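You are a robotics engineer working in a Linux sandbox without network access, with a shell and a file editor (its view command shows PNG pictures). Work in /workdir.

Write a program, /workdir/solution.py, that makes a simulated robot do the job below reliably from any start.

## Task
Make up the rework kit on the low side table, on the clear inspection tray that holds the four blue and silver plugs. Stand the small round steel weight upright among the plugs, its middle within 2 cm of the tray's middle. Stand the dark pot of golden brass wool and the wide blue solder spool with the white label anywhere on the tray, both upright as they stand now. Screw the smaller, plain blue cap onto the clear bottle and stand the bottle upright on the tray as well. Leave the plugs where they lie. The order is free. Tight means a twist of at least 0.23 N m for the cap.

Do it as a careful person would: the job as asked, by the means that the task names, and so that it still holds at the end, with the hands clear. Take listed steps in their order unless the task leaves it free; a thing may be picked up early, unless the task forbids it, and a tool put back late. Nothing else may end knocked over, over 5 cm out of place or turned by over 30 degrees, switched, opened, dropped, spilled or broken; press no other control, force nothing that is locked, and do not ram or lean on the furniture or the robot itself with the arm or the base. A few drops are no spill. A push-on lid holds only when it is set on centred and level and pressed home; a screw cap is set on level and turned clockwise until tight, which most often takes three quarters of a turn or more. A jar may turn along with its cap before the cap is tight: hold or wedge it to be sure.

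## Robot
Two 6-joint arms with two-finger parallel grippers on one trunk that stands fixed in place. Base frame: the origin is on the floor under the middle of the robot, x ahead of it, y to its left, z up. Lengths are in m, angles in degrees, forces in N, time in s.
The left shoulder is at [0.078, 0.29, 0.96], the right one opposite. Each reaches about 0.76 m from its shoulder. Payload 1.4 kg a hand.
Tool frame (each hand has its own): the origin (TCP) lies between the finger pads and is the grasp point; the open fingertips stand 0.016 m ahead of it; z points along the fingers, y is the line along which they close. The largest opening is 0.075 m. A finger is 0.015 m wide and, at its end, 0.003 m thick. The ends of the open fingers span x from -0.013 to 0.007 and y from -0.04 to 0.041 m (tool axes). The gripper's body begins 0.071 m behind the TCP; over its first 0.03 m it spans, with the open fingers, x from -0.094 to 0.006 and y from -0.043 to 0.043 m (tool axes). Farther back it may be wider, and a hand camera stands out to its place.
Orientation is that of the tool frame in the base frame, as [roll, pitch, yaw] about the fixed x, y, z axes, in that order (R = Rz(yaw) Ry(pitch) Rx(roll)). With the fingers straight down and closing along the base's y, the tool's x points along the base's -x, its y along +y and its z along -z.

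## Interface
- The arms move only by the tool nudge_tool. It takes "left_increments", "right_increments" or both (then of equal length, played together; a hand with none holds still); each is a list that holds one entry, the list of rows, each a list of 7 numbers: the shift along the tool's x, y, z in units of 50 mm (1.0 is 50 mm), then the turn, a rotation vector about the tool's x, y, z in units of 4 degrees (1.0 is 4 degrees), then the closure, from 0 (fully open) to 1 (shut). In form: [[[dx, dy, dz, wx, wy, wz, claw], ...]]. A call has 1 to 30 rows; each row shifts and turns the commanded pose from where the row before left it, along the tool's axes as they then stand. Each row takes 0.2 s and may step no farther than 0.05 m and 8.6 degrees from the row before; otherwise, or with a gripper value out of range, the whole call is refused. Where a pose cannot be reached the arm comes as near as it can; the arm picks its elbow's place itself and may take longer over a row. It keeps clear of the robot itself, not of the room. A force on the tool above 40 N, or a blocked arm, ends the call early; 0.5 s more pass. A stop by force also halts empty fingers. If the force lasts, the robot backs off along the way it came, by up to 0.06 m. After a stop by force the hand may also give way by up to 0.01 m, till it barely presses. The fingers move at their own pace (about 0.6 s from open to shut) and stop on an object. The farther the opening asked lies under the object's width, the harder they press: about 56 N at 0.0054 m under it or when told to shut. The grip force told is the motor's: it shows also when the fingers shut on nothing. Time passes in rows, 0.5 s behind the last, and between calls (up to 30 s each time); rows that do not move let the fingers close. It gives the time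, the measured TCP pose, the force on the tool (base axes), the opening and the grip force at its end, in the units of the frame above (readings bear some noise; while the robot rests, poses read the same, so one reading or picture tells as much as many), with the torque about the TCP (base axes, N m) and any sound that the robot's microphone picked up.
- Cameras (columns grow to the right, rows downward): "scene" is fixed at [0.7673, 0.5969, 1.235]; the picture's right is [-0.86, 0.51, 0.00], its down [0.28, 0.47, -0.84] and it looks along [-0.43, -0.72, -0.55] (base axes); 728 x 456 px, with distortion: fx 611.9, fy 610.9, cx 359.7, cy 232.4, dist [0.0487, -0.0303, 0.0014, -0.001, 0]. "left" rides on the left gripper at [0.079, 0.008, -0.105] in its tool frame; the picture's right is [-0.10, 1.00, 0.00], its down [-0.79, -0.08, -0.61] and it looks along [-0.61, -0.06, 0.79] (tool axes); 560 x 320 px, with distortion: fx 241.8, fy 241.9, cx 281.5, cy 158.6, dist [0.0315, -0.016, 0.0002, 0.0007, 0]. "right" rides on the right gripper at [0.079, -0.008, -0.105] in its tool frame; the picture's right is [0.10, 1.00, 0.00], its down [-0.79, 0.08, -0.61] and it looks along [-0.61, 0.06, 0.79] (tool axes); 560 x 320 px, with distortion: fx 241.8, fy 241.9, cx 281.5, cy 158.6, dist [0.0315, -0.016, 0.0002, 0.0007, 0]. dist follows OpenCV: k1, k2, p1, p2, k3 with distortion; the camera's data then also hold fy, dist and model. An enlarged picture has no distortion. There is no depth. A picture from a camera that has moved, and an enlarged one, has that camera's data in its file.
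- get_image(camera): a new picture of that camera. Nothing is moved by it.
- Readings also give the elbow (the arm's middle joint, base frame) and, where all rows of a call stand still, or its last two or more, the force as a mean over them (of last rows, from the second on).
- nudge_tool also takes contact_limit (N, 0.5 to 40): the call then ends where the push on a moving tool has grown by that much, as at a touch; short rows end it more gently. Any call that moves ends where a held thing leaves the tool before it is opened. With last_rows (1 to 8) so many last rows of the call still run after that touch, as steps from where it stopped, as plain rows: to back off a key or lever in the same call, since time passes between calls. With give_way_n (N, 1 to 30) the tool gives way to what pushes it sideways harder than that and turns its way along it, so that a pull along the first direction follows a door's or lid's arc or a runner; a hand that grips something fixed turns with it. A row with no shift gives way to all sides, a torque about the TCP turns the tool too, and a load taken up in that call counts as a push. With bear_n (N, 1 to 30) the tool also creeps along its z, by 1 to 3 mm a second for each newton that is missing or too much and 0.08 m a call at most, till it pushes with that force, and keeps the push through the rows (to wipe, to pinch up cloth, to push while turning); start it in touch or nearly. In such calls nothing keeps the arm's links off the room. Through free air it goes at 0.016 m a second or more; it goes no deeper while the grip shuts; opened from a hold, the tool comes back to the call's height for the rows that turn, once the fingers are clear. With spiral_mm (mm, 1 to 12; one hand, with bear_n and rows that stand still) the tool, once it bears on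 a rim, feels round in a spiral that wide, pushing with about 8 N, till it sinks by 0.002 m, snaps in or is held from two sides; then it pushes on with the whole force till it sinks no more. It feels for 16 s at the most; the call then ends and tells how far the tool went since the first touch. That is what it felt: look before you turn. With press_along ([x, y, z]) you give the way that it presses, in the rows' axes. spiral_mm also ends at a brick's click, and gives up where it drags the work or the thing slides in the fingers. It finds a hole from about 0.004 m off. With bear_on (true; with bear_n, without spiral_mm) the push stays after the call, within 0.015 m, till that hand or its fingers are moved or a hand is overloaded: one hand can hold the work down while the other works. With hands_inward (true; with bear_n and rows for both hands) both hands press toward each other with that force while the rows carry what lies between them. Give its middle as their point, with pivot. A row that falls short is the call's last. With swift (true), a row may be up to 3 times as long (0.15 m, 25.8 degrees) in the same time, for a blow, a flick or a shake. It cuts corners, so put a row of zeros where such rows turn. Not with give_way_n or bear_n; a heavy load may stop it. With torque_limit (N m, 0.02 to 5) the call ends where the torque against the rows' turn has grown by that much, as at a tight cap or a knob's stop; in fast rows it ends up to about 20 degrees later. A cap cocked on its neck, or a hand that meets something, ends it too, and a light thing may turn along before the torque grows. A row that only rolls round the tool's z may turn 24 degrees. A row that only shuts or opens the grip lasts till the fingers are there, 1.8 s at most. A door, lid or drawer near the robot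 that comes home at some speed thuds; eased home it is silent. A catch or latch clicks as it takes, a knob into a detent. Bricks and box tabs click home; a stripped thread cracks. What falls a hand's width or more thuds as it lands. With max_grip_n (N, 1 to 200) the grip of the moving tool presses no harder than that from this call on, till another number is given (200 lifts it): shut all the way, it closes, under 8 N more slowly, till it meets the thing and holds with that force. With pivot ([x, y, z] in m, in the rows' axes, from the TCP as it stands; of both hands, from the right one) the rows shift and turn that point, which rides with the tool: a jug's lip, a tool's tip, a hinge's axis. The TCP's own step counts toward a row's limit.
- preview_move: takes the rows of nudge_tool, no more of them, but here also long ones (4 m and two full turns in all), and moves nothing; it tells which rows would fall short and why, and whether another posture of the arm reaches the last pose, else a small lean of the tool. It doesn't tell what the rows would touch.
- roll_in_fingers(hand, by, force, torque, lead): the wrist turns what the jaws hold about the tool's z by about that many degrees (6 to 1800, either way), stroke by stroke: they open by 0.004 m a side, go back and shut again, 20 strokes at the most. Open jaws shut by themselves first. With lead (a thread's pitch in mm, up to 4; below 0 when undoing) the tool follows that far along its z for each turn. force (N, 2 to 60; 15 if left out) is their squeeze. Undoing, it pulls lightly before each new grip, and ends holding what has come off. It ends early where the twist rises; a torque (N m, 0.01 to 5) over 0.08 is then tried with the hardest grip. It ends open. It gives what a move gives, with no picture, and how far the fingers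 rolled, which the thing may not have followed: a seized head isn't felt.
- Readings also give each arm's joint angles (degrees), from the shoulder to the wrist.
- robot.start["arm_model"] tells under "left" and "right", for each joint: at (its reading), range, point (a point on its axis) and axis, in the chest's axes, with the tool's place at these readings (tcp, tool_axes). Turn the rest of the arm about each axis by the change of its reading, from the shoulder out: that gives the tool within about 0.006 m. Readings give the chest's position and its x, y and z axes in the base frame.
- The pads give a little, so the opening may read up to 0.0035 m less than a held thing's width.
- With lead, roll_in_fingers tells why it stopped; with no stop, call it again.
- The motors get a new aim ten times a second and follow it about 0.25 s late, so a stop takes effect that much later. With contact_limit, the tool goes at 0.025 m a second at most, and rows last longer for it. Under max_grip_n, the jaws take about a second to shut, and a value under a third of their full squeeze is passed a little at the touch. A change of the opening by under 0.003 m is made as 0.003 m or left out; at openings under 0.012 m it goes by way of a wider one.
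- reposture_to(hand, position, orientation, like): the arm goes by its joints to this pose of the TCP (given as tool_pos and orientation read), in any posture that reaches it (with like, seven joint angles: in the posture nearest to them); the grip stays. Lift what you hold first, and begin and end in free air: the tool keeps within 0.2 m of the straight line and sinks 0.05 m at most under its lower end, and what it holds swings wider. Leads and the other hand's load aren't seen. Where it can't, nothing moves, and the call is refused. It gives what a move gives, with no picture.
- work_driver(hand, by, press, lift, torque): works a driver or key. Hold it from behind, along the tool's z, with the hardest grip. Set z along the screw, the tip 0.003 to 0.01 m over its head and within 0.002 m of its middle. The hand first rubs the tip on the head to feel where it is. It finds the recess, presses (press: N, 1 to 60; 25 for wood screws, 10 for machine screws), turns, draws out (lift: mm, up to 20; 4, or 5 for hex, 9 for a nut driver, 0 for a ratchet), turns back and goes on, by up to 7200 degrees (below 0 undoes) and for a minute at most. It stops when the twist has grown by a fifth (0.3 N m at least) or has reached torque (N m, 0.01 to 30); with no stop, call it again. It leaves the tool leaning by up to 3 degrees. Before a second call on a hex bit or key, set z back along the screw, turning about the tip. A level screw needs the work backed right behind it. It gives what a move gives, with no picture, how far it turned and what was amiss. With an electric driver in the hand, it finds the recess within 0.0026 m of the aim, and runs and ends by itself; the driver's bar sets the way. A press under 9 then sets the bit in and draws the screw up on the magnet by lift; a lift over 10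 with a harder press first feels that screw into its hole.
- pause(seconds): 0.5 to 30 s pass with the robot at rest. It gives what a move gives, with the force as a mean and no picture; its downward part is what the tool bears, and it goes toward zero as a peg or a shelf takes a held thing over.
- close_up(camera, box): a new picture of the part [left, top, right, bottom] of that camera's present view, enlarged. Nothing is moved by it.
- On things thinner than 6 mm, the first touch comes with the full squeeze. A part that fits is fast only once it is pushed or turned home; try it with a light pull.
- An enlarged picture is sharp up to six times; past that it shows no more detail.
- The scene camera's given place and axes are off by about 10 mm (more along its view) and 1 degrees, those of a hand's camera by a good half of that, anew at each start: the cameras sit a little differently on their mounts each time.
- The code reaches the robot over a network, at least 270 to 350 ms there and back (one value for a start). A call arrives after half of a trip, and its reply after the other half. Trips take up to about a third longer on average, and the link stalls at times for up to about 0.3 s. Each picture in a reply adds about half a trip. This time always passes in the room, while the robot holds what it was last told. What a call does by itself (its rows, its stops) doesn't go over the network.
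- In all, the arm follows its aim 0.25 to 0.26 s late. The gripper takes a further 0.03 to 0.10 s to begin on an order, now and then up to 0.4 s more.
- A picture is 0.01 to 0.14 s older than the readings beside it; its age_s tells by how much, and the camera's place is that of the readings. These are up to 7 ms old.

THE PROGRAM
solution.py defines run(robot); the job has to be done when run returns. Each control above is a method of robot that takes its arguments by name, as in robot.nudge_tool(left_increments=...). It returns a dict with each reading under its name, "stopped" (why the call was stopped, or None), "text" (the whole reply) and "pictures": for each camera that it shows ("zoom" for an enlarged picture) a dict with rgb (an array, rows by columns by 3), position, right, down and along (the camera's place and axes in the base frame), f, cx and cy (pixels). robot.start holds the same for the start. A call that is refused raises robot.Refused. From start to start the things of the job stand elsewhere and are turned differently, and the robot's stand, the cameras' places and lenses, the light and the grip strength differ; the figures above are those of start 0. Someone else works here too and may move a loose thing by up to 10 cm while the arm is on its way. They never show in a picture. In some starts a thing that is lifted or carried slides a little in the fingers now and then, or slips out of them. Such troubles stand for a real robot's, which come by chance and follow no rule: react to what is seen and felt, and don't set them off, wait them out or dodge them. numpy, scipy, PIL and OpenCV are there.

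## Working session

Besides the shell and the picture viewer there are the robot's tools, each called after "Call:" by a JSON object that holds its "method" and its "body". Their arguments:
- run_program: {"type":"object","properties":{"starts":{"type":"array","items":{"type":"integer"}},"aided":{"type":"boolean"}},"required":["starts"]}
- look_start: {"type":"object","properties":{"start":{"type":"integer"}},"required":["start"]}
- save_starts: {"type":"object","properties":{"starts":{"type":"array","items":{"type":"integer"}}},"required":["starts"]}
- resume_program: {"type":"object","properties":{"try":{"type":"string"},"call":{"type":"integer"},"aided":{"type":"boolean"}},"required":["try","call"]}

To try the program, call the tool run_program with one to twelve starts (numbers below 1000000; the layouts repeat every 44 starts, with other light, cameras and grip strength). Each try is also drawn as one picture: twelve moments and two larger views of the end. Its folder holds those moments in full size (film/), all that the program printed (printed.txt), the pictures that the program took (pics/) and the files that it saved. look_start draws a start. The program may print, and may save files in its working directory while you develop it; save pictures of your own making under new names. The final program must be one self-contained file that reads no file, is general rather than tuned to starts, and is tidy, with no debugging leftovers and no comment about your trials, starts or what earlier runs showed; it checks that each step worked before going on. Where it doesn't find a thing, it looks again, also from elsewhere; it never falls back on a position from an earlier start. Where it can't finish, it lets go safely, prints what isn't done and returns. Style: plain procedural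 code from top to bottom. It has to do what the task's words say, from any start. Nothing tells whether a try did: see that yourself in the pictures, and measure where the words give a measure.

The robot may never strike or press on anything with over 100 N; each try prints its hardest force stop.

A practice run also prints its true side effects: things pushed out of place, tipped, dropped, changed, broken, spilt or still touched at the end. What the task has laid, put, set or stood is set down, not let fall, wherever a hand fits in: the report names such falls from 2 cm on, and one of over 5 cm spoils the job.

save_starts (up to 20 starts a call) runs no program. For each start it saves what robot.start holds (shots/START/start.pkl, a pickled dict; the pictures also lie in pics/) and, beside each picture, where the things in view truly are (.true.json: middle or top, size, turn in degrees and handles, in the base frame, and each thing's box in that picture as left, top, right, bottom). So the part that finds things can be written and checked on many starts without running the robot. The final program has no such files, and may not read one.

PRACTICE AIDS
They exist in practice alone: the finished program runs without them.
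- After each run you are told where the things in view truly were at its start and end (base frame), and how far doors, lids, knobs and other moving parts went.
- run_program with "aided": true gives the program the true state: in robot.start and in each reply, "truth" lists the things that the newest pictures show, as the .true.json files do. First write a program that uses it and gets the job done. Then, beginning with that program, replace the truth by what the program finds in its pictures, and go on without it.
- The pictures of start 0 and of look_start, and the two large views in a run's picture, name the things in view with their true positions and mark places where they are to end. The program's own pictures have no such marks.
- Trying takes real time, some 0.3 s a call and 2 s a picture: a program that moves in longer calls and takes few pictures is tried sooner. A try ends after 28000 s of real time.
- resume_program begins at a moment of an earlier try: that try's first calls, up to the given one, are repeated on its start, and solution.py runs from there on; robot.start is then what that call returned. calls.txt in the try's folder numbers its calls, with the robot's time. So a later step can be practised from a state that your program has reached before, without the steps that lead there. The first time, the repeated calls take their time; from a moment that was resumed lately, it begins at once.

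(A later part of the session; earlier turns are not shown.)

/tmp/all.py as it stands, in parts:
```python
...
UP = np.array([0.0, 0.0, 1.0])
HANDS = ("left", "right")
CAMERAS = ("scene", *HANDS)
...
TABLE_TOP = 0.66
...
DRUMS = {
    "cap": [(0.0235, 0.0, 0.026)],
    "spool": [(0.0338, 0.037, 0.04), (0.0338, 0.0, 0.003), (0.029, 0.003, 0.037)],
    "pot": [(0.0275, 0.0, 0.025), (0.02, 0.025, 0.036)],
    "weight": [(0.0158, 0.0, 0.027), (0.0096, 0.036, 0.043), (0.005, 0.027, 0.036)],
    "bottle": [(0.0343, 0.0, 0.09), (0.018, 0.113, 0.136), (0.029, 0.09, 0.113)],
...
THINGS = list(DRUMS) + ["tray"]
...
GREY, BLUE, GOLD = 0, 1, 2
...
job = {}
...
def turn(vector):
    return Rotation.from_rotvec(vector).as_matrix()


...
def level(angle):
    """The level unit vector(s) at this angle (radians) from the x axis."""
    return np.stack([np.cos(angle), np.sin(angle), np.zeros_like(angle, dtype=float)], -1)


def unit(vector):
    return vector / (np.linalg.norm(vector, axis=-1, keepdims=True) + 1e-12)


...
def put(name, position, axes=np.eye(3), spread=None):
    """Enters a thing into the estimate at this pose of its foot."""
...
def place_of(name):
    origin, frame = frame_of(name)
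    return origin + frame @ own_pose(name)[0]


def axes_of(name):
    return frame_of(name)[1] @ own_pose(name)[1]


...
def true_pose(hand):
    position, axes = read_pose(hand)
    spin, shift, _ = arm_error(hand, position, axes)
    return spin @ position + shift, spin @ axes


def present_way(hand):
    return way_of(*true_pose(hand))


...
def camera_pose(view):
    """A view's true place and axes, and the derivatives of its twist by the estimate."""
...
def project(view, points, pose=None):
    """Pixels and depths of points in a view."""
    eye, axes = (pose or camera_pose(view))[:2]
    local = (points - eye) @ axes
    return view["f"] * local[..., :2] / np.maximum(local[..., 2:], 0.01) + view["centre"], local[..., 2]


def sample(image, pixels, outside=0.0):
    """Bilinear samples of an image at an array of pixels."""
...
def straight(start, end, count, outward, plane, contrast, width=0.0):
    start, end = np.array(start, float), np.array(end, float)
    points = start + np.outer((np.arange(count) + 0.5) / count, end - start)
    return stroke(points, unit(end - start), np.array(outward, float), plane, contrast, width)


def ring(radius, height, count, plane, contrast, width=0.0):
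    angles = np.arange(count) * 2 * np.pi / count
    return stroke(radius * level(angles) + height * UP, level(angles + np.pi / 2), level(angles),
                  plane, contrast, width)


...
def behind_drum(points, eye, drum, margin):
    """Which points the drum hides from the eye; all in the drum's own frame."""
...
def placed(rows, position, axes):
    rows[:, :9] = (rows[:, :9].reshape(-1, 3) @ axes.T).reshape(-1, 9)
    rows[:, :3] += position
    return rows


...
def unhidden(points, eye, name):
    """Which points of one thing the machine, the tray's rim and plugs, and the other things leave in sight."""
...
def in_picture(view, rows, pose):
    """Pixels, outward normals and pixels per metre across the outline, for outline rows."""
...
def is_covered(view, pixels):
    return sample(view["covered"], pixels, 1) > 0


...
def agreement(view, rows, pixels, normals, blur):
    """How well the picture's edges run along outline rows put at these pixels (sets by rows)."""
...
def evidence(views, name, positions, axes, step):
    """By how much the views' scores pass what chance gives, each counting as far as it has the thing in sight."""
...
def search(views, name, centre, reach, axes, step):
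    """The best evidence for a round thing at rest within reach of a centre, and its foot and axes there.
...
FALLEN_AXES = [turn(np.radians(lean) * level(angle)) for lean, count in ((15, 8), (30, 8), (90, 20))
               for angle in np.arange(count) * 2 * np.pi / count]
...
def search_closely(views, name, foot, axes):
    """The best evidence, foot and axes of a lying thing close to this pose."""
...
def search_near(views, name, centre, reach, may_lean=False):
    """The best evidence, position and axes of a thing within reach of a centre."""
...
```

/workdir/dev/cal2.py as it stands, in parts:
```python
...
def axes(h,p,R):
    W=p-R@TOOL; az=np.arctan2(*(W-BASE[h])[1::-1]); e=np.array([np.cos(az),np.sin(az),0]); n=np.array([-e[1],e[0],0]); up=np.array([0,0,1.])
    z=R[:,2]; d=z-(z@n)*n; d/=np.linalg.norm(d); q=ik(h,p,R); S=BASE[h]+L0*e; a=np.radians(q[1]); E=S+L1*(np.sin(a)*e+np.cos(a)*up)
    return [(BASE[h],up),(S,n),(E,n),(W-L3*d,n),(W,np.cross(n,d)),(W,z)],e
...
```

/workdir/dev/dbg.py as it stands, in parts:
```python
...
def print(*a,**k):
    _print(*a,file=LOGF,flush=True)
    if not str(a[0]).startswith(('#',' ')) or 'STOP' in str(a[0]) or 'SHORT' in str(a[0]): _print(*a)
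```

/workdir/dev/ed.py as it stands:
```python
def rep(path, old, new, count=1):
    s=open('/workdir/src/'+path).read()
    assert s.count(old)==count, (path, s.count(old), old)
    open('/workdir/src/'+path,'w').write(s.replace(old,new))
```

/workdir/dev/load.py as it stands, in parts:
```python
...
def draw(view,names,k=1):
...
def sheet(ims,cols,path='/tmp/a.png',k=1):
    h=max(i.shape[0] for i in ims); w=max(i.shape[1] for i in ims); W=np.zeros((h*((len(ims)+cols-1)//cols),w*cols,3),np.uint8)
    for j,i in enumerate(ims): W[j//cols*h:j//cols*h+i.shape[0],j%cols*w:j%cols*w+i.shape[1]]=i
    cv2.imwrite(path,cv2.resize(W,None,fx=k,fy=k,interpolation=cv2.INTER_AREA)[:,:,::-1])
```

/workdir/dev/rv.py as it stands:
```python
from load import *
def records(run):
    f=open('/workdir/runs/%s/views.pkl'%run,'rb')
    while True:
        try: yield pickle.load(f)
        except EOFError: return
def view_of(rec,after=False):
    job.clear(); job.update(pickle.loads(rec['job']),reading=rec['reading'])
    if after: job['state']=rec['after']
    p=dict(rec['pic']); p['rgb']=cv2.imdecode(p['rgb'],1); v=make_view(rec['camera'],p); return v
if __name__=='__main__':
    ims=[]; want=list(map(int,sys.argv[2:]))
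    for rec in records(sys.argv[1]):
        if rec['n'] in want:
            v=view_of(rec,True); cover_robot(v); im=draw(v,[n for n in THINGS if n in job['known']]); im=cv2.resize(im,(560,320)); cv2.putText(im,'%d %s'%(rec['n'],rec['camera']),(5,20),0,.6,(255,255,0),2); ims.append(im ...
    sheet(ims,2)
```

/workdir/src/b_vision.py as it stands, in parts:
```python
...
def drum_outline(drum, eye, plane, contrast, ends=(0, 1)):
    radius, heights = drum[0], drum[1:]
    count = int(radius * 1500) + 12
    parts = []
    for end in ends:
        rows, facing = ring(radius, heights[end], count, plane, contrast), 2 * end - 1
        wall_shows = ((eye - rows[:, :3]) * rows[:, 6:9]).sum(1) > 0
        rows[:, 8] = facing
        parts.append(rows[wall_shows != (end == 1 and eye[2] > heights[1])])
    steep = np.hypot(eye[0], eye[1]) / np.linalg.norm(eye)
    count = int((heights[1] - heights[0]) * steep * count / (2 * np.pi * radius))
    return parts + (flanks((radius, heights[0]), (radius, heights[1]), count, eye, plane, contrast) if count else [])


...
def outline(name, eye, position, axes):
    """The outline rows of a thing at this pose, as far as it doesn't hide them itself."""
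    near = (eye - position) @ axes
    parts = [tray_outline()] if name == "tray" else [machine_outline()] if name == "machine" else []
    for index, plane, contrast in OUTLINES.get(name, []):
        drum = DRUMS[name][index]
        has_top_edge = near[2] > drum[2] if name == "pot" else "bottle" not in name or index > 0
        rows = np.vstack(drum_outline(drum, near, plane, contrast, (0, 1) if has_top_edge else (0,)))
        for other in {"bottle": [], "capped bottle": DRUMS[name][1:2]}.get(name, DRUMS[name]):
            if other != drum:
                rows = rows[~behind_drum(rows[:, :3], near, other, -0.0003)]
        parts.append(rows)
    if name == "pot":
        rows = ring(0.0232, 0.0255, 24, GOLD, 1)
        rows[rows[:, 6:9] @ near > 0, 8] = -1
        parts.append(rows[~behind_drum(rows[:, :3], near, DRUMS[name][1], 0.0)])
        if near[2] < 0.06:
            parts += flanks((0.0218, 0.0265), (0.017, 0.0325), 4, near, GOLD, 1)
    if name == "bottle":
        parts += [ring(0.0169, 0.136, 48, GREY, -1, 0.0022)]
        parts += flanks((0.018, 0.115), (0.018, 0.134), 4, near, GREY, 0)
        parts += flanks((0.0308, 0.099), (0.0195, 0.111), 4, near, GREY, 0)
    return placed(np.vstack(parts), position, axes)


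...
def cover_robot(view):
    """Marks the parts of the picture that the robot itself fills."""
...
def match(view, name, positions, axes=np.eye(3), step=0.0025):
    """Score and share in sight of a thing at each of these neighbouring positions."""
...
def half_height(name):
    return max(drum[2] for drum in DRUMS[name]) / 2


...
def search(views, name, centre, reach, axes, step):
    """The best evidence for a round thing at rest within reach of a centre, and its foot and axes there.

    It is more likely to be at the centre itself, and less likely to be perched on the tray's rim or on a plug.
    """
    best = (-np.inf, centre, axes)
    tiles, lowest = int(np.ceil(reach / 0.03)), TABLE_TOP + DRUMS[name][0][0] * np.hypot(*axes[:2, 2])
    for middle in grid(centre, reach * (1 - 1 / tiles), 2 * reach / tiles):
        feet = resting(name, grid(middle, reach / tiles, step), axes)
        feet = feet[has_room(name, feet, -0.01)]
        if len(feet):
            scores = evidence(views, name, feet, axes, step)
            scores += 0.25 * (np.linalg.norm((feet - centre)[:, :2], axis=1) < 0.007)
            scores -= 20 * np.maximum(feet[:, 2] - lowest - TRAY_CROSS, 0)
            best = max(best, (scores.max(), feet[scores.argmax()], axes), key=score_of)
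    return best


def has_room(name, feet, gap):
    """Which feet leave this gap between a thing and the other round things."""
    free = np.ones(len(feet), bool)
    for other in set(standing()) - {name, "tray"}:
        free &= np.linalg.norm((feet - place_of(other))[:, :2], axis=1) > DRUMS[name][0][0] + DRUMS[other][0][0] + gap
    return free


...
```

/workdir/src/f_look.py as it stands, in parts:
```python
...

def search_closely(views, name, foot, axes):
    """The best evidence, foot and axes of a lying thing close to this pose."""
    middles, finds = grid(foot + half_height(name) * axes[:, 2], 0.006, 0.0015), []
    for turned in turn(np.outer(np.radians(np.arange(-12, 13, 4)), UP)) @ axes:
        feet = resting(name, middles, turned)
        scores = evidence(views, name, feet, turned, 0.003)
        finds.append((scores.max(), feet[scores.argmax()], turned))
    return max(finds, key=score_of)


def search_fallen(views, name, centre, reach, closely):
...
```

View /tmp/a.png

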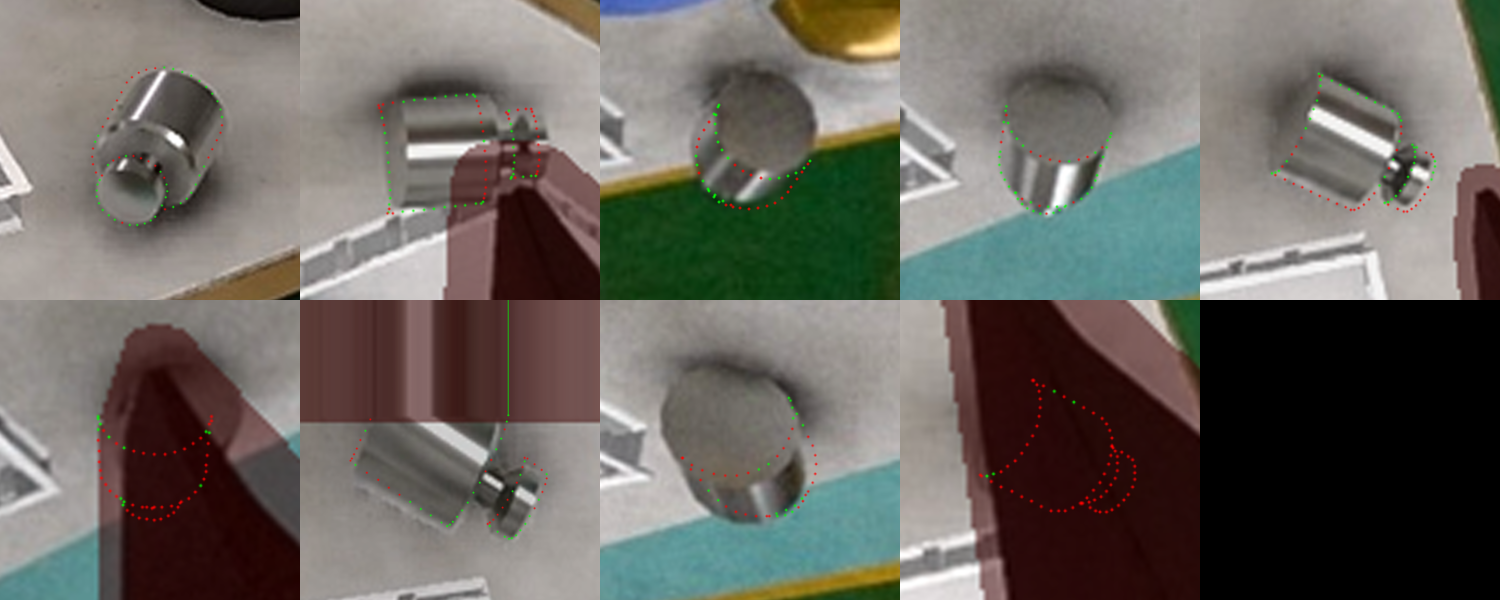

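```bash
cd /workdir/dev && export OMP_NUM_THREADS=1 OPENBLAS_NUM_THREADS=1 && python - <<'E'
from ed import rep
rep('b_vision.py',"rows[wall_shows != (end == 1 and eye[2] > heights[1])]","rows[wall_shows != (facing * (eye[2] - heights[end]) > 0)]")
E
cat > r3.py <<'E'
from rv import *
recs=list(records('049_start1039'))
for n in (6,11,17,23,29,35,41):
    rs=[r for r in recs if n-2<=r['n']<=n]
    vs=[view_of(r,True) for r in rs]
    for v in vs: cover_robot(v)
    t=time.time(); r=search_near(vs,'weight',np.array([.525,.165,.66]),.36,True)
    out='%d best %.2f %s az %.0f lean %.0f %.0fs'%(n,r[0],r[1]*1e3,np.degrees(np.arctan2(r[2][1,2],r[2][0,2])),np.degrees(np.arccos(r[2][2,2])),time.time()-t)
    for az in (40,220):
        ax=turn(np.pi/2*level(np.radians(az+90.0))); foot=np.array([.545,.170,TABLE_TOP+.0158])-.0135*ax[:,2]
        sc,ft,a=search_closely(vs,'weight',foot,ax)
        out+=' | %.2f %s %s'%(sc,ft[:2]*1e3,np.array([match(v,'weight',ft[None],a,.003)[0][0] for v in vs]))
    print(out)
E
python r3.py
```

```text
6 best 0.42 [534.06 157.53 675.79] az 46 lean 90 7s | 0.49 [534.16 158.71] [0.39 0.26 0.59] | 0.30 [554.34 179.79] [0.48 0.16 0.45]
11 best 0.50 [463.42 114.32 675.78] az -116 lean 90 7s | 0.39 [531.66 159.82] [0.38 0.35 0.44] | 0.18 [553.84 178.68] [0.47 0.2  0.29]
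17 best 0.34 [537.06 158.03 675.79] az 46 lean 90 6s | 0.43 [535.66 158.71] [0.37 0.31 0.53] | 0.41 [554.76 177.84] [0.42 0.25 0.52]
23 best 0.48 [447.18 111.47 675.79] az -50 lean 90 6s | 0.06 [533.16 159.82] [0.38 0.2  0.  ] | 0.22 [554.34 181.29] [0.49 0.15 0.16]
29 best 0.30 [554.44 176.47 675.79] az -134 lean 90 6s | 0.33 [536.74 156.16] [0.38 0.16 0.57] | 0.39 [553.26 176.34] [0.47 0.17 0.48]
35 best 0.35 [463.64 115.45 675.78] az -108 lean 90 6s | 0.32 [532.9  162.25] [0.31 0.35 0.44] | 0.15 [555.34 178.68] [0.48 0.2  0.25]
41 best 0.37 [536.11 158.02 675.79] az 48 lean 90 6s | 0.47 [536.74 157.66] [0.4  0.   0.59] | 0.40 [554.76 180.84] [0.47 0.05 0.48]
```

```bash
cd /workdir/dev && export OMP_NUM_THREADS=1 OPENBLAS_NUM_THREADS=1 && cat > r2.py <<'E'
from rv import *
recs=list(records('049_start1039'))
ims=[]
for az in (40,220):
  ax=turn(np.pi/2*level(np.radians(az+90.0)))
  for rec in recs:
    if rec['n'] not in (1,2,16,28,41-1+0,35,39,41): continue
    if rec['n'] in (39,40): continue
    v=view_of(rec,True); cover_robot(v)
    foot=np.array([.545,.170,TABLE_TOP+.0158])-.0135*ax[:,2]
    sc,ft,a=search_closely([v],'weight',foot,ax)
    put('weight',ft,a)
    print(rec['n'],rec['camera'],'%.2f'%sc,ft*1e3,np.degrees(np.arctan2(a[1,2],a[0,2])).round())
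    im=draw(v,['weight'],4); c=(project(v,ft+.0135*a[:,2])[0]*4).astype(int)
    r=int(4*v['f']*.038/np.linalg.norm(camera_pose(v)[0]-ft))
    im=cv2.getRectSubPix(im,(2*r,2*r),tuple(map(float,c))); ims.append(cv2.resize(im,(260,260)))
sheet(ims,6)
E
python r2.py
```

```text
1 scene 0.21 [529.66 154.21 675.78] 44.0
2 left 0.15 [529.14 166.55 675.78] 28.0
16 left 0.15 [532.9  163.75 675.78] 32.0
28 left 0.04 [534.4  160.75 675.78] 32.0
35 right 0.28 [538.9  166.75 675.78] 32.0
41 right 0.37 [539.39 159.7  675.78] 52.0
1 scene 0.26 [551.76 182.34 675.78] -132.0
2 left 0.06 [551.86 180.95 675.78] -152.0
16 left 0.07 [554.86 176.45 675.78] -152.0
28 left 0.09 [557.1  174.75 675.78] -148.0
35 right 0.14 [561.34 183.18 675.78] -140.0
41 right 0.31 [555.11 178.8  675.78] -128.0
```

View /tmp/a.png

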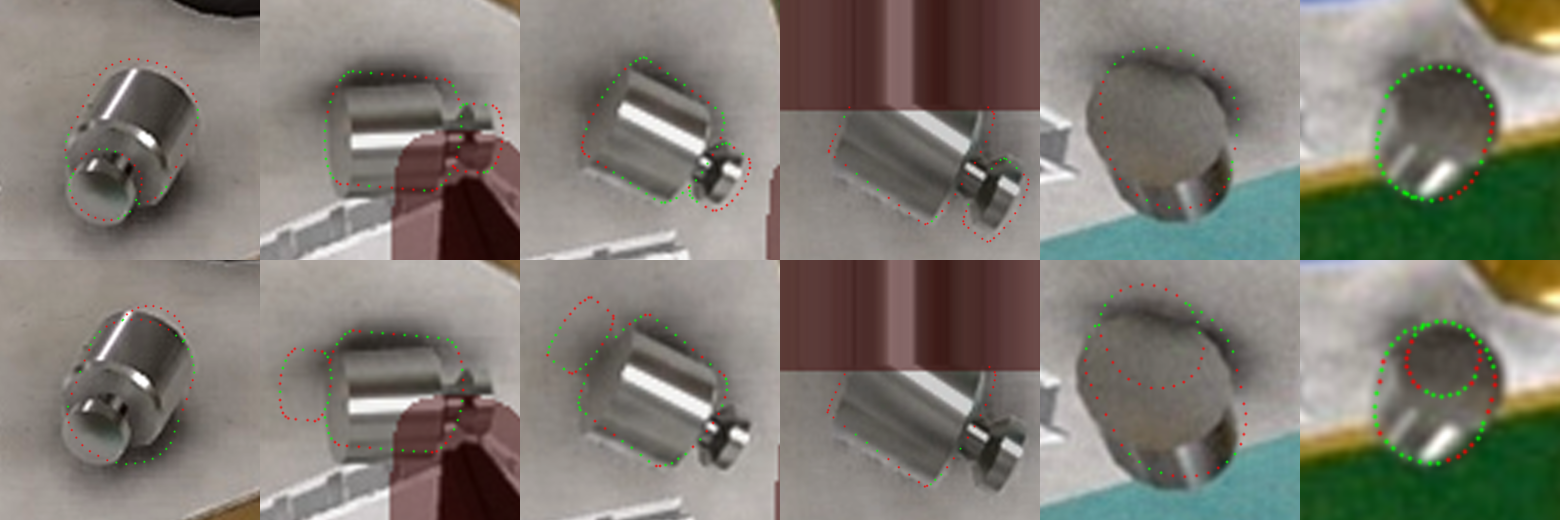

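```bash
cd /workdir/dev && export OMP_NUM_THREADS=1 OPENBLAS_NUM_THREADS=1 && sed -n 104,120p ../runs/048_start1039/calls.txt | tr '\n' ';'; python - <<'E'
from rv import *
ims=[]
for rec in records('048_start1039'):
    if 103<=rec['n']<=119 and rec['camera']=='right':
        v=view_of(rec,True); cover_robot(v); r=rec['reading']
        print(rec['n'],(true_pose('right')[0]-place_of('spool'))*1e3,present_way('right')[3:],r['right_contact_force'],r['right_grip_width'],np.array(rec['truth']['spool']['centre'])*1e3)
        ims.append(cv2.resize(draw(v,[n for n in THINGS if n in job['known']]),(500,286)))
sheet(ims,3)
E
grep -c "STOP.*force on" ../runs/04[0-5]_*/log.txt ../runs/03[7-9]_*/log.txt | grep -v ":0"
```

```text
104 258.8 s close_up;105 259.3 s close_up;106 263.5 s nudge_tool;107 263.8 s close_up;108 265.4 s nudge_tool;109 266.4 s nudge_tool;110 267.5 s nudge_tool;111 269.4 s nudge_tool;112 269.7 s close_up;113 271.4 s nudge_tool;114 272.9 s nudge_tool;115 274.0 s nudge_tool;116 275.0 s nudge_tool;117 276.5 s nudge_tool;118 278.2 s nudge_tool;119 287.2 s nudge_tool;120 287.5 s close_up;105 [-17.75  12.74  93.23] [-44.15  40.75] [-7.3, -10.8, 1.9] 0.0749 [468.  -2. 680.]
107 [ 3.75  0.14 60.5 ] [-44.71  40.65] [-8.1, -10.0, 3.3] 0.0749 [468.  -2. 680.]
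112 [ 4.09  3.37 56.79] [-43.8  40.4] [0.0, 2.7, 6.0] 0.0751 [468.  -2. 680.]
```

View /tmp/a.png

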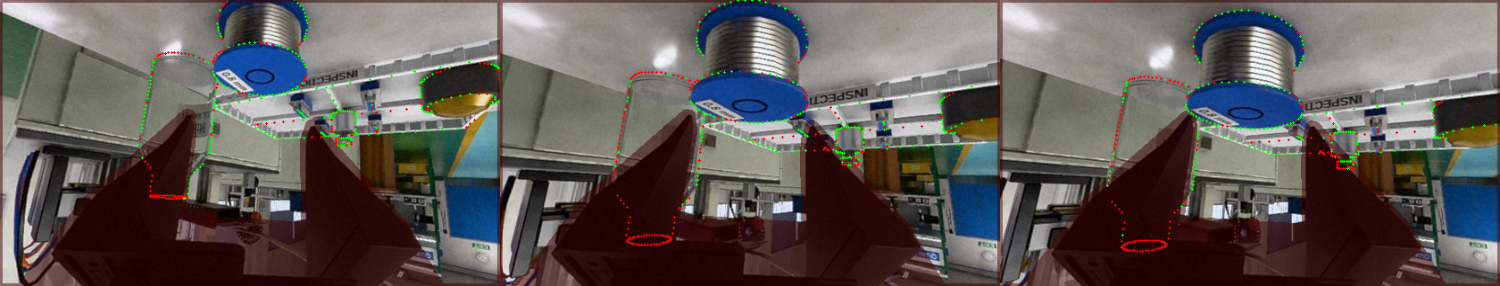

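```bash
cd /workdir/dev && export OMP_NUM_THREADS=1 OPENBLAS_NUM_THREADS=1 && cat > r4.py <<'E'
from rv import *
import re,os,collections
R=collections.defaultdict(list)
for d in sorted(glob.glob('/workdir/runs/04[0-58]_*')):
    run=os.path.basename(d)
    if not os.path.exists(d+'/log.txt'): continue
    G=[(int(m[1]),int(m[2]),m[3],m[4],np.array(m[5].split(),float),m[6]) for m in re.finditer(r'#(\d+)-(\d+) go_in\((\w+) ([a-z ]+) \[(.*?)\]\) -> (\w+)',open(d+'/log.txt').read())]
    recs={r['n']:r for r in records(run) if any(a<r['n']<=b for a,b,*_ in G)}
    for a,b,hand,name,off,ok in G:
        ns=[n for n in recs if a<n<=b]
        if len(ns)<2: continue
        rec=recs[ns[1]]; job.clear(); job.update(pickle.loads(rec['job']),reading=rec['reading']); job['state']=rec['after']
        e=(true_pose(hand)[0]-place_of(name))*1e3-off[:3]-.5
        lat=e@true_pose(hand)[1][:,1]
        R[name].append((np.linalg.norm(e),e[2],lat,ok,run,b-a))
for name,L in R.items():
    a=np.array([x[:3] for x in L]); print(name,len(L),'dist',np.percentile(a[:,0],[50,90,97,100]),'lat',np.percentile(abs(a[:,2]),[50,90,100]),'fails',sum(x[3]!='True' for x in L))
    for x in L:
        if x[0]>11 or x[3]!='True': print('    %.0f z %.0f lat %.1f'%x[:3],x[3:])
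E
python r4.py
```

```text
weight 38 dist [2.51 4.23 4.64 4.85] lat [0.83 2.03 2.86] fails 0
pot 39 dist [2.52 3.87 4.87 5.4 ] lat [1.23 2.37 3.18] fails 0
spool 40 dist [ 3.1   5.68 16.22 24.72] lat [1.28 3.8  4.92] fails 0
    18 z 17 lat 4.6 ('True', '044_start323', 10)
    25 z 24 lat 4.9 ('True', '048_start1039', 11)
cap 36 dist [3.07 3.97 4.38 5.2 ] lat [0.7  2.08 2.86] fails 0
capped bottle 117 dist [ 3.2   5.22  6.84 11.65] lat [0.89 2.23 3.6 ] fails 0
    12 z 11 lat 2.7 ('True', '044_start315', 9)
bottle 22 dist [3.1  4.27 4.48 4.65] lat [0.55 1.02 1.75] fails 0
```

```bash
cd /workdir && grep -l "DROPPED weight" runs/*/log.txt runs/*/printed.txt 2>/dev/null | cut -d/ -f2 | sort -u | tr '\n' ' '; echo; grep -h -A1 "DROPPED weight" runs/0[2-4]*/log.txt | grep true | cut -c1-100; du -sh runs; df -h . | tail -1
```

```text
035_start13 035_start44 035_start52 037_start13 037_start44 037_start47 037_start49 037_start52 037_start55 
   true weight [0.473, -0.01, 0.676] yaw -127.0 tilt 90 age 0
   true weight [0.346, 0.114, 0.682] yaw -54.0 tilt 0 age 0
   true weight [0.457, 0.184, 0.676] yaw 73.0 tilt 90 age 0
   true weight [0.486, 0.012, 0.676] yaw 57.0 tilt 90 age 0
   true weight [0.391, 0.067, 0.676] yaw -42.0 tilt 90 age 0
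   true weight [0.386, -0.079, 0.676] yaw -141.0 tilt 90 age 0
   true weight [0.408, -0.083, 0.676] yaw 44.0 tilt 90 age 0
   true weight [0.452, 0.171, 0.676] yaw 68.0 tilt 90 age 0
   true weight [0.325, -0.139, 0.676] yaw -18.0 tilt 90 age 0
8.0G	runs
/dev/vda        252G   11G   71G  14% /
```

```bash
cd /workdir/dev && export OMP_NUM_THREADS=1 OPENBLAS_NUM_THREADS=1 && cat > r5.py <<'E'
from rv import *
D=[]; ims=[]
for run in '035_start13 035_start52 037_start13 037_start44 037_start47 037_start49 037_start52 037_start55 049_start1039'.split():
    recs=list(records(run)); M=[]
    for a,b,c in zip(recs,recs[1:],recs[2:]):
        t=c['truth'].get('weight')
        if (a['camera'],b['camera'],c['camera'])==CAMERAS and c['n']-a['n']==2 and t and t.get('tilt',0)>80 and t['centre'][2]<.68 and not pickle.loads(c['job'])['held']: M.append((a,b,c))
    print(run,len(M),[m[2]['n'] for m in M],set(tuple(m[2]['truth']['weight']['centre']) for m in M))
    D+=[(run,m) for m in M]
    if M:
        rec=M[0][0]; v=view_of(M[0][0],True); t=rec['truth']['weight']
        off=np.mean([place_of(n)-np.array(rec['truth'][n]['centre']) for n in ('pot','spool','cap') if n in job['known']],0)*[1,1,0]
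        c=np.array(t['centre'])+off; im=draw(v,[],4); q=project(v,np.array([c,c+.03*level(np.radians(t['yaw']-90.))]))[0]*4
        cv2.circle(im,q[1].astype(int).tolist(),6,(255,0,0),-1); r=int(4*v['f']*.04/np.linalg.norm(camera_pose(v)[0]-c))
        ims.append(cv2.resize(cv2.getRectSubPix(im,(2*r,2*r),tuple(map(float,q[0]))),(150,150)))
print(t)
pickle.dump(D,open('/tmp/lying.pkl','wb')); sheet(ims,9)
E
python r5.py
```

```text
035_start13 3 [29, 32, 49] {(0.473, -0.01, 0.676)}
035_start52 2 [33, 36] {(0.457, 0.184, 0.676)}
037_start13 8 [29, 32, 36, 41, 46, 51, 56, 61] {(0.486, 0.012, 0.676)}
037_start44 7 [42, 45, 48, 51, 54, 57, 60] {(0.391, 0.067, 0.676)}
037_start47 8 [34, 37, 41, 47, 53, 59, 65, 71] {(0.386, -0.079, 0.676)}
037_start49 8 [57, 60, 64, 69, 74, 79, 84, 89] {(0.408, -0.083, 0.676)}
037_start52 11 [32, 35, 39, 44, 49, 53, 56, 59, 62, 65, 68] {(0.452, 0.171, 0.676)}
037_start55 9 [35, 38, 42, 48, 54, 60, 66, 73, 81] {(0.325, -0.139, 0.676)}
049_start1039 8 [3, 6, 11, 17, 23, 29, 35, 41] {(0.541, 0.168, 0.676)}
{'name': 'test weight', 'centre': [0.541, 0.168, 0.676], 'size': [0.032, 0.032, 0.044], 'yaw': 130.0, 'tilt': 90, 'foot_top_z': [0.653, 0.699], 'n': 3}
```

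View /tmp/a.png

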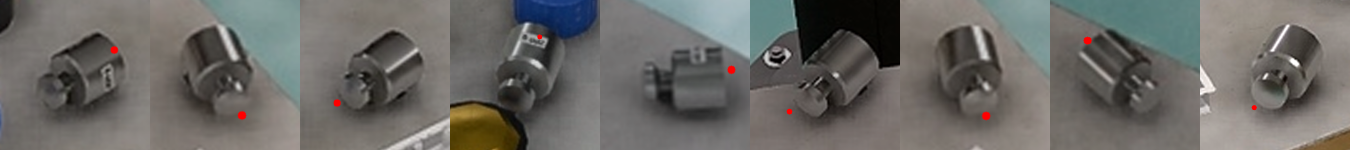

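```bash
cd /workdir/dev && export OMP_NUM_THREADS=1 OPENBLAS_NUM_THREADS=1 && python - <<'E'
from ed import rep
rep('b_vision.py',"feet = feet[has_room(name, feet, -0.01)]","feet = feet[has_room(name, feet + half_height(name) * axes[:, 2], -0.008)]")
E
cat > r6.py <<'E'
from rv import *
import os
if os.environ.get('V'): exec(open(os.environ['V']).read())
D=pickle.load(open('/tmp/lying.pkl','rb'))
SG=dict(zip('035_start13 035_start52 037_start13 037_start44 037_start47 037_start49 037_start52 037_start55 049_start1039'.split(),[1,-1,-1,1,1,-1,-1,1,-1]))
def moments():
    import collections; k=collections.Counter()
    for run,m in D:
        k[run]+=1
        if k[run]==2 and run!='035_start52' or k[run]>7: continue
        yield run,m
def setup(run,m):
    vs=[view_of(r,True) for r in m]
    job['known'].discard('weight'); job.setdefault('doubted',[])
    if 'machine boxes' not in job or 1: job['machine boxes']=[np.array(c) for c in zip(*job['machine'][:-3])][:3]
    job['aligned']=set(CAMERAS)
    for v in vs: cover_robot(v)
    t=m[2]['truth']; off=np.mean([place_of(n)-np.array(t[n]['centre']) for n in ('pot','spool','cap') if n in job['known']],0)*[1,1,0]
    return vs,np.array(t['weight']['centre'])+off,level(np.radians(t['weight']['yaw']+90.*SG[run]))
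if __name__=='__main__':
  for i,(run,m) in enumerate(moments()):
    if i%2!=int(sys.argv[1]): continue
    vs,c,ax=setup(run,m); rng=np.random.default_rng(i)
    t=time.time(); r=search_near(vs,'weight',np.r_[c[:2]+rng.normal(0,.02,2),.66],.36,True)
    d=np.linalg.norm((r[1]+.0215*r[2][:,2]-c)[:2]); cos=r[2][:,2]@ax
    kind='ok' if d<.01 and cos>.92 else 'flip' if d<.03 and cos<-.8 else 'near' if d<.025 else 'false'
    print(run,m[2]['n'],kind,'%.2f %.0f %.0f %.0f'%(r[0],d*1e3,np.degrees(np.arccos(cos)),time.time()-t),flush=True)
E
cat > r6.sh <<'E'
cd /workdir/dev; export OMP_NUM_THREADS=1 OPENBLAS_NUM_THREADS=1
python r6.py 0 > /tmp/r6a.txt & python r6.py 1 > /tmp/r6b.txt; wait
sort -k1,1 -k2,2n /tmp/r6a.txt /tmp/r6b.txt | awk '{if($1!=l){printf "\n%s: ",$1;l=$1}; printf "%s %s(%s,%s)  ",$3,$4,$5,$6; n[$3]++; if($4>0.4)m[$3]++; t+=$7} END {print ""; for(k in n) print k,n[k],"over .4:",m[k]; print "time",t/NR}'
E
time bash r6.sh
```

```text
035_start13: ok 0.56(1,1)  ok 0.53(1,3)  
035_start52: ok 0.44(1,1)  ok 0.35(2,1)  
037_start13: ok 0.34(1,1)  ok 0.40(0,1)  ok 0.20(2,3)  ok 0.29(2,1)  ok 0.20(0,3)  ok 0.48(0,1)  
037_start44: ok 0.24(1,2)  ok 0.22(1,2)  ok 0.26(1,2)  false 0.13(294,90)  ok 0.22(1,2)  false 0.32(135,120)  
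037_start47: near 0.23(17,90)  false 0.17(351,90)  near 0.20(14,93)  near 0.48(16,90)  ok 0.18(8,21)  near 0.22(11,75)  
037_start49: ok 0.21(5,4)  ok 0.20(5,4)  ok 0.25(5,8)  near 0.11(6,26)  ok 0.28(4,4)  false 0.12(177,30)  
037_start52: ok 0.48(2,0)  ok 0.42(2,0)  ok 0.40(2,0)  ok 0.43(2,0)  ok 0.47(2,0)  ok 0.46(2,0)  
037_start55: ok 0.54(1,0)  ok 0.33(1,4)  ok 0.48(2,0)  ok 0.44(1,0)  ok 0.36(3,0)  near 0.17(1,90)  
049_start1039: ok 0.39(2,6)  ok 0.31(3,4)  ok 0.34(2,6)  flip 0.14(15,178)  flip 0.30(17,174)  near 0.32(11,90)  
near 7 over .4: 1
flip 2 over .4: 
false 4 over .4: 
ok 33 over .4: 12
time 5.84783
real	2m19.307s
user	4m30.295s
sys	0m0.284s
```

```bash
cd /workdir/dev && export OMP_NUM_THREADS=1 OPENBLAS_NUM_THREADS=1 && cat > r7.py <<'E'
from r6 import *
def feats(v,foot,axes):
    pose=camera_pose(v); near=(pose[0]-foot)@axes; az=np.arctan2(near[1],near[0]); steep=np.hypot(*near[:2])/np.linalg.norm(near)
    ppm=v['f']/np.linalg.norm(near)/1e3
    rows=placed(np.vstack([straight(.0158*n+.004*UP,.0158*n+.023*UP,5,n,GREY,0) for n in level(az+np.radians([-50,-25,0,25,50.]))]),foot,axes)
    px,nm,_,dp=in_picture(v,rows,pose); sh=~is_covered(v,px)&unhidden(rows[:,:3],pose[0],'weight')
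    stripe=(agreement(v,rows,px[None],nm,.6*3*ppm)[0]*sh).mean()*steep
    g=v['planes'][...,0]
    def spread(pts,hide=True):
        free=~behind_drum(pts,near,DRUMS['weight'][0],0.0) if hide else np.ones(len(pts),bool)
        P=foot+pts@axes.T; px=project(v,P)[0]; free&=~is_covered(v,px)&unhidden(P,pose[0],'weight')
        return (sample(g,px)[free].std() if free.sum()>5 else 0),free.mean()
    knob=np.vstack([ring(r,z,8,0,0)[:,:3] for r,z in((.004,.031),(.004,.034),(.007,.036),(.007,.04))])
    body=np.vstack([ring(r,z,8,0,0)[:,:3] for r in(.006,.012) for z in (.007,.02)])
    return [evidence([v],'weight',foot[None],axes,.003)[0],stripe,*spread(knob),*spread(body,False)]
O=[]
for i,(run,m) in enumerate(moments()):
    if i%2!=int(sys.argv[1]): continue
    vs,c,ax=setup(run,m); C=[]
    for s,tag in((1,'true'),(-1,'flip')):
        A=turn(np.pi/2*np.cross(UP,s*ax)); mid=c-.008*ax; mid[2]=.6758
        C.append((tag,search_closely(vs,'weight',mid-.0135*A[:,2],A)))
    rough=[search(vs,'weight',np.r_[c[:2],.66],.15,A,.004) for A in FALLEN_AXES if A[2,2]<.1]
    for _,f,A in rough:
        r=search_closely(vs,'weight',f,A); d=np.linalg.norm((r[1]+.0135*r[2][:,2]-c+.008*ax)[:2]); cs=r[2][:,2]@ax
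        if d>.012 or abs(cs)<.8: C.append(('near' if d<.03 else 'false',r))
    O+=[(i,run,tag,np.array([feats(v,r[1],r[2]) for v in vs])) for tag,r in C]
pickle.dump(O,open('/tmp/r7_%s.pkl'%sys.argv[1],'wb'))
E
(python r7.py 0 & python r7.py 1; wait); cat > r8.py <<'E'
import pickle,numpy as np
np.set_printoptions(linewidth=200,suppress=True,precision=2)
O=pickle.load(open('/tmp/r7_0.pkl','rb'))+pickle.load(open('/tmp/r7_1.pkl','rb'))
F={'outline':lambda f:f[:,0].sum(),'stripe':lambda f:f[:,1].sum(),'knob':lambda f:(np.minimum(f[:,2],30)*f[:,3]).sum(),'body':lambda f:(np.minimum(f[:,4],30)*f[:,5]).sum(),'knobshare':lambda f:f[:,3].sum()}
for k,fn in F.items():
    print(k,*['%s %s'%(t,np.percentile([fn(o[3]) for o in O if o[2]==t],[5,50,95])) for t in('true','flip','near','false')])
def test(fn):
    M={}
    for i,run,t,f in O: M.setdefault(i,{}).setdefault(t,[]).append(fn(f))
    tr=np.array([m['true'][0] for m in M.values()]); out='true %s'%np.percentile(tr,[5,25,50])
    for t in('flip','near','false'):
        o=np.array([max(m.get(t,[-9])) for m in M.values()]); out+=' | %s wins %d %s'%(t,(o>tr).sum(),np.percentile(o,[50,90,100]))
    return out
for a in(0,.2,.4,.6):
  for b in(0,.01,.02):
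    print(a,b,test(lambda f:f[:,0].sum()+a*f[:,1].sum()+b*((np.minimum(f[:,2],25)-15)*f[:,3]).sum()))
E
python r8.py
```

```text
outline true [0.15 0.34 0.61] flip [-0.03  0.15  0.41] near [-0.17  0.03  0.22] false [-0.2   0.03  0.19]
stripe true [0.71 1.38 1.97] flip [0.51 1.19 1.76] near [-0.58 -0.12  0.26] false [-0.15  0.04  0.52]
knob true [21.24 40.4  55.54] flip [ 9.3  20.39 40.09] near [ 7.86 23.12 44.74] false [ 0.    0.94 30.2 ]
body true [31.05 65.16 83.71] flip [29.33 64.22 78.71] near [12.04 60.21 75.8 ] false [ 0.    4.92 46.62]
knobshare true [1.12 2.   2.34] flip [1.03 2.06 2.41] near [1.   2.   2.89] false [0.   0.31 1.86]
0 0 true [0.15 0.29 0.34] | flip wins 4 [0.15 0.37 0.5 ] | near wins 5 [0.05 0.19 0.39] | false wins 4 [0.15 0.3  0.35]
0 0.01 true [0.25 0.4  0.48] | flip wins 0 [0.12 0.29 0.43] | near wins 3 [0.   0.21 0.45] | false wins 2 [0.14 0.35 0.37]
0 0.02 true [0.34 0.5  0.57] | flip wins 0 [0.08 0.25 0.35] | near wins 3 [-0.02  0.3   0.51] | false wins 2 [0.15 0.43 0.47]
0.2 0 true [0.3  0.51 0.68] | flip wins 4 [0.39 0.62 0.86] | near wins 1 [-0.01  0.19  0.39] | false wins 0 [0.19 0.45 0.48]
0.2 0.01 true [0.44 0.61 0.79] | flip wins 0 [0.34 0.56 0.79] | near wins 1 [-0.04  0.19  0.45] | false wins 0 [0.19 0.49 0.56]
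0.2 0.02 true [0.5  0.71 0.89] | flip wins 0 [0.28 0.49 0.71] | near wins 0 [-0.06  0.28  0.51] | false wins 0 [0.19 0.55 0.66]
0.4 0 true [0.45 0.74 0.96] | flip wins 4 [0.67 0.89 1.22] | near wins 0 [-0.09  0.2   0.39] | false wins 0 [0.23 0.63 0.65]
0.4 0.01 true [0.6  0.81 1.08] | flip wins 0 [0.57 0.82 1.15] | near wins 0 [-0.12  0.19  0.45] | false wins 0 [0.24 0.68 0.75]
0.4 0.02 true [0.7  0.91 1.19] | flip wins 0 [0.54 0.82 1.07] | near wins 0 [-0.14  0.24  0.51] | false wins 0 [0.24 0.73 0.85]
0.6 0 true [0.61 0.95 1.22] | flip wins 4 [0.98 1.18 1.58] | near wins 0 [-0.15  0.24  0.42] | false wins 0 [0.3  0.81 0.84]
0.6 0.01 true [0.75 1.03 1.34] | flip wins 0 [0.83 1.16 1.51] | near wins 0 [-0.22  0.2   0.49] | false wins 0 [0.28 0.86 0.94]
0.6 0.02 true [0.86 1.11 1.46] | flip wins 0 [0.77 1.15 1.43] | near wins 0 [-0.21  0.25  0.56] | false wins 0 [0.28 0.91 1.04]
```

```bash
cd /workdir/dev && export OMP_NUM_THREADS=1 OPENBLAS_NUM_THREADS=1 && python - <<'E'
from ed import rep
rep('b_vision.py','''    if name == "bottle":
        parts += [ring(0.0169''','''    if name == "weight" and axes[2, 2] < 0.5:
        # On its side it shows little outline, but streaks of light all along its wall.
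        sides = level(np.arctan2(near[1], near[0]) + np.radians([-50, -25, 0, 25, 50]))
        count, radius = int(6.5 * np.hypot(*unit(near)[:2])), DRUMS[name][0][0]
        parts += [straight(radius * n + 0.004 * UP, radius * n + 0.023 * UP, count, n, GREY, 0) for n in sides]
    if name == "bottle":
        parts += [ring(0.0169''')
rep('f_look.py','''def search_closely(views, name, foot, axes):''','''def glint(view, foot, axes):
    """How much more a view varies over a weight's knob than a shadow would. It tells a lying weight's ends apart."""
    eye = camera_pose(view)[0]
    knob = np.vstack([ring(0.004 + 0.003 * (z > 0.035), z, 8, GREY, 0)[:, :3] for z in (0.031, 0.034, 0.036, 0.04)])
    points = foot + knob @ axes.T
    pixels = project(view, points)[0]
    shows = ~behind_drum(knob, (eye - foot) @ axes, DRUMS["weight"][0], 0.0) & ~is_covered(view, pixels)
    greys = sample(view["planes"], pixels)[shows & unhidden(points, eye, "weight"), GREY]
    return len(greys) / len(knob) * (min(greys.std(), 25) - 15) / 70 if len(greys) else 0.0


def search_closely(views, name, foot, axes):''')
rep('f_look.py','''        finds.append((scores.max(), feet[scores.argmax()], turned))
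    return max(finds, key=score_of)
''','''        finds.append((scores.max(), feet[scores.argmax()], turned))
    score, foot, axes = max(finds, key=score_of)
    return score + sum(glint(view, foot, axes) for view in views if name == "weight"), foot, axes
''')
E
bash r6.sh
```

```text
035_start13: ok 0.77(0,5)  ok 0.64(1,5)  
035_start52: ok 0.86(2,1)  ok 0.80(2,1)  
037_start13: ok 0.66(1,3)  ok 0.73(0,3)  ok 0.67(1,3)  ok 0.40(2,1)  ok 0.68(1,3)  ok 0.73(0,1)  
037_start44: ok 0.44(1,2)  false 0.43(131,118)  false 0.49(132,114)  ok 0.40(1,2)  ok 0.38(1,2)  ok 0.41(1,2)  
037_start47: ok 0.33(5,3)  ok 0.29(5,7)  ok 0.51(4,7)  near 0.48(16,90)  ok 0.41(5,3)  near 0.16(18,90)  
037_start49: ok 0.60(5,4)  ok 0.46(3,2)  ok 0.68(3,2)  ok 0.42(2,4)  ok 0.79(5,4)  ok 0.29(3,4)  
037_start52: ok 0.98(2,0)  ok 0.84(2,0)  ok 0.92(2,2)  ok 0.84(1,0)  ok 0.99(2,0)  ok 0.93(2,0)  
037_start55: ok 0.68(1,0)  ok 0.54(1,4)  ok 0.74(2,0)  ok 0.59(1,0)  ok 0.43(3,0)  ok 0.49(1,0)  
049_start1039: ok 0.83(3,0)  ok 0.80(5,4)  ok 0.83(2,6)  ok 0.44(3,0)  ok 0.76(2,6)  ok 0.59(4,2)  
near 2 over .4: 1
false 2 over .4: 2
ok 42 over .4: 36
time 6.06522
```

```bash
cd /workdir/dev && export OMP_NUM_THREADS=1 OPENBLAS_NUM_THREADS=1 && cat > r9.py <<'E'
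from rv import *
import os
if os.environ.get('V'): exec(open(os.environ['V']).read())
runs=[os.path.basename(d) for d in sorted(glob.glob('/workdir/runs/04[345]_*'))][int(sys.argv[1])::2]
for run in runs:
    recs=list(records(run)); M=[[],[]]
    for a,b,c in zip(recs,recs[1:],recs[2:]):
        t=c['truth'].get('weight'); J=pickle.loads(c['job'])
        if (a['camera'],b['camera'],c['camera'])==CAMERAS and c['n']-a['n']==2 and t and not J['held'] and 'weight' in J['known'] and all(r['reading'][h+'_tool_pos'][0]<.3 for r in(a,) for h in HANDS): M[t['centre'][2]>.688].append((a,b,c))
    for k in(0,1):
        if not M[k]: continue
        m=M[k][0]; vs=[view_of(r,True) for r in m]; c=place_of('weight'); job['known'].discard('weight')
        for v in vs: cover_robot(v)
        ce=np.r_[c[:2]+[.02,-.01],.66]
        r=search_near(vs,'weight',ce,.36,True); up=search(vs,'weight',ce,.05,np.eye(3),.003)
        d=np.linalg.norm((r[1]-c)[:2]); lean=np.degrees(np.arccos(min(1,r[2][2,2])))
        print(run,k,'ok' if d<.008 and lean<5 else 'BAD','%.2f %.2f %.0f %.0f'%(r[0],up[0],d*1e3,lean),flush=True)
E
(python r9.py 0 > /tmp/r9a.txt & python r9.py 1 > /tmp/r9b.txt; wait); cat /tmp/r9a.txt /tmp/r9b.txt | grep BAD; cat /tmp/r9a.txt /tmp/r9b.txt | awk '$3=="ok"{s[$2]=s[$2]" "$4} END {for(k in s) print k, s[k]}'
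```

```text
043_start125 1 BAD 0.36 0.34 111 90
043_start131 1 BAD 0.63 0.21 104 90
043_start164 1 BAD 0.58 0.30 108 90
045_start125 1 BAD 0.35 0.28 109 90
045_start164 1 BAD 0.55 0.30 110 90
045_start333 1 BAD 0.35 0.32 33 90
044_start141 1 BAD 0.25 -0.00 37 90
044_start164 1 BAD 0.48 0.27 110 90
044_start208 1 BAD 0.42 0.23 112 90
044_start315 1 BAD 0.09 0.09 245 0
045_start200 1 BAD 0.26 0.23 278 0
045_start332 1 BAD 0.18 0.12 29 0
045_start334 1 BAD 0.47 0.16 105 90
045_start336 1 BAD 0.15 0.16 259 0
0  0.76 0.77 0.22 0.59 0.48 0.64
1  0.34 0.17 0.37 0.46 0.44 0.26 0.19 0.33 0.31 0.12 0.59 0.23 0.26 0.39 0.49 0.29 0.35 0.20 0.28 0.28 0.37
```

```bash
cd /workdir/dev && export OMP_NUM_THREADS=1 OPENBLAS_NUM_THREADS=1 && cat > r10.py <<'E'
from rv import *
ims=[]
for run in ['043_start131','045_start164','045_start334']:
    recs=list(records(run))
    for a,b,c in zip(recs,recs[1:],recs[2:]):
        t=c['truth'].get('weight'); J=pickle.loads(c['job'])
        if (a['camera'],b['camera'],c['camera'])==CAMERAS and c['n']-a['n']==2 and t and not J['held'] and t['centre'][2]>.688 and all(a['reading'][h+'_tool_pos'][0]<.3 for h in HANDS): break
    vs=[view_of(r,True) for r in (a,b,c)]; c=place_of('weight'); job['known'].discard('weight')
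    for v in vs: cover_robot(v)
    r=search_near(vs,'weight',np.r_[c[:2]+[.02,-.01],.66],.36,True); put('weight',r[1],r[2])
    print(run,r[0],(r[1]-place_of('tray'))@axes_of('tray')*1e3,r[2][:,2]@axes_of('tray'),[(match(v,'weight',r[1][None],r[2],.003)[0][0].round(2),round(glint(v,r[1],r[2]),2)) for v in vs])
    for v in vs:
        im=draw(v,['weight'],4); q=project(v,r[1]+.02*r[2][:,2])[0]*4; k=int(4*v['f']*.05/np.linalg.norm(camera_pose(v)[0]-r[1]))
        ims.append(cv2.resize(cv2.getRectSubPix(im,(2*k,2*k),tuple(map(float,q))),(170,170)))
sheet(ims,9)
E
python r10.py
```

```text
043_start131 0.6285734938620077 [ -6.69 101.58  32.21] [ 0.2  -0.98 -0.  ] [(np.float64(0.14), 0.14), (np.float64(0.57), np.float32(0.02)), (np.float64(0.59), 0.02)]
045_start164 0.5460192403797138 [ 15.72 106.27  32.01] [ 0.17 -0.98 -0.  ] [(np.float64(0.08), 0.14), (np.float64(0.49), 0.09), (np.float64(0.61), np.float32(-0.01))]
045_start334 0.473523657101543 [ -0.21 102.97  32.21] [ 0.07 -1.   -0.  ] [(np.float64(0.08), 0.14), (np.float64(0.6), 0.04), (np.float64(0.46), 0.04)]
```

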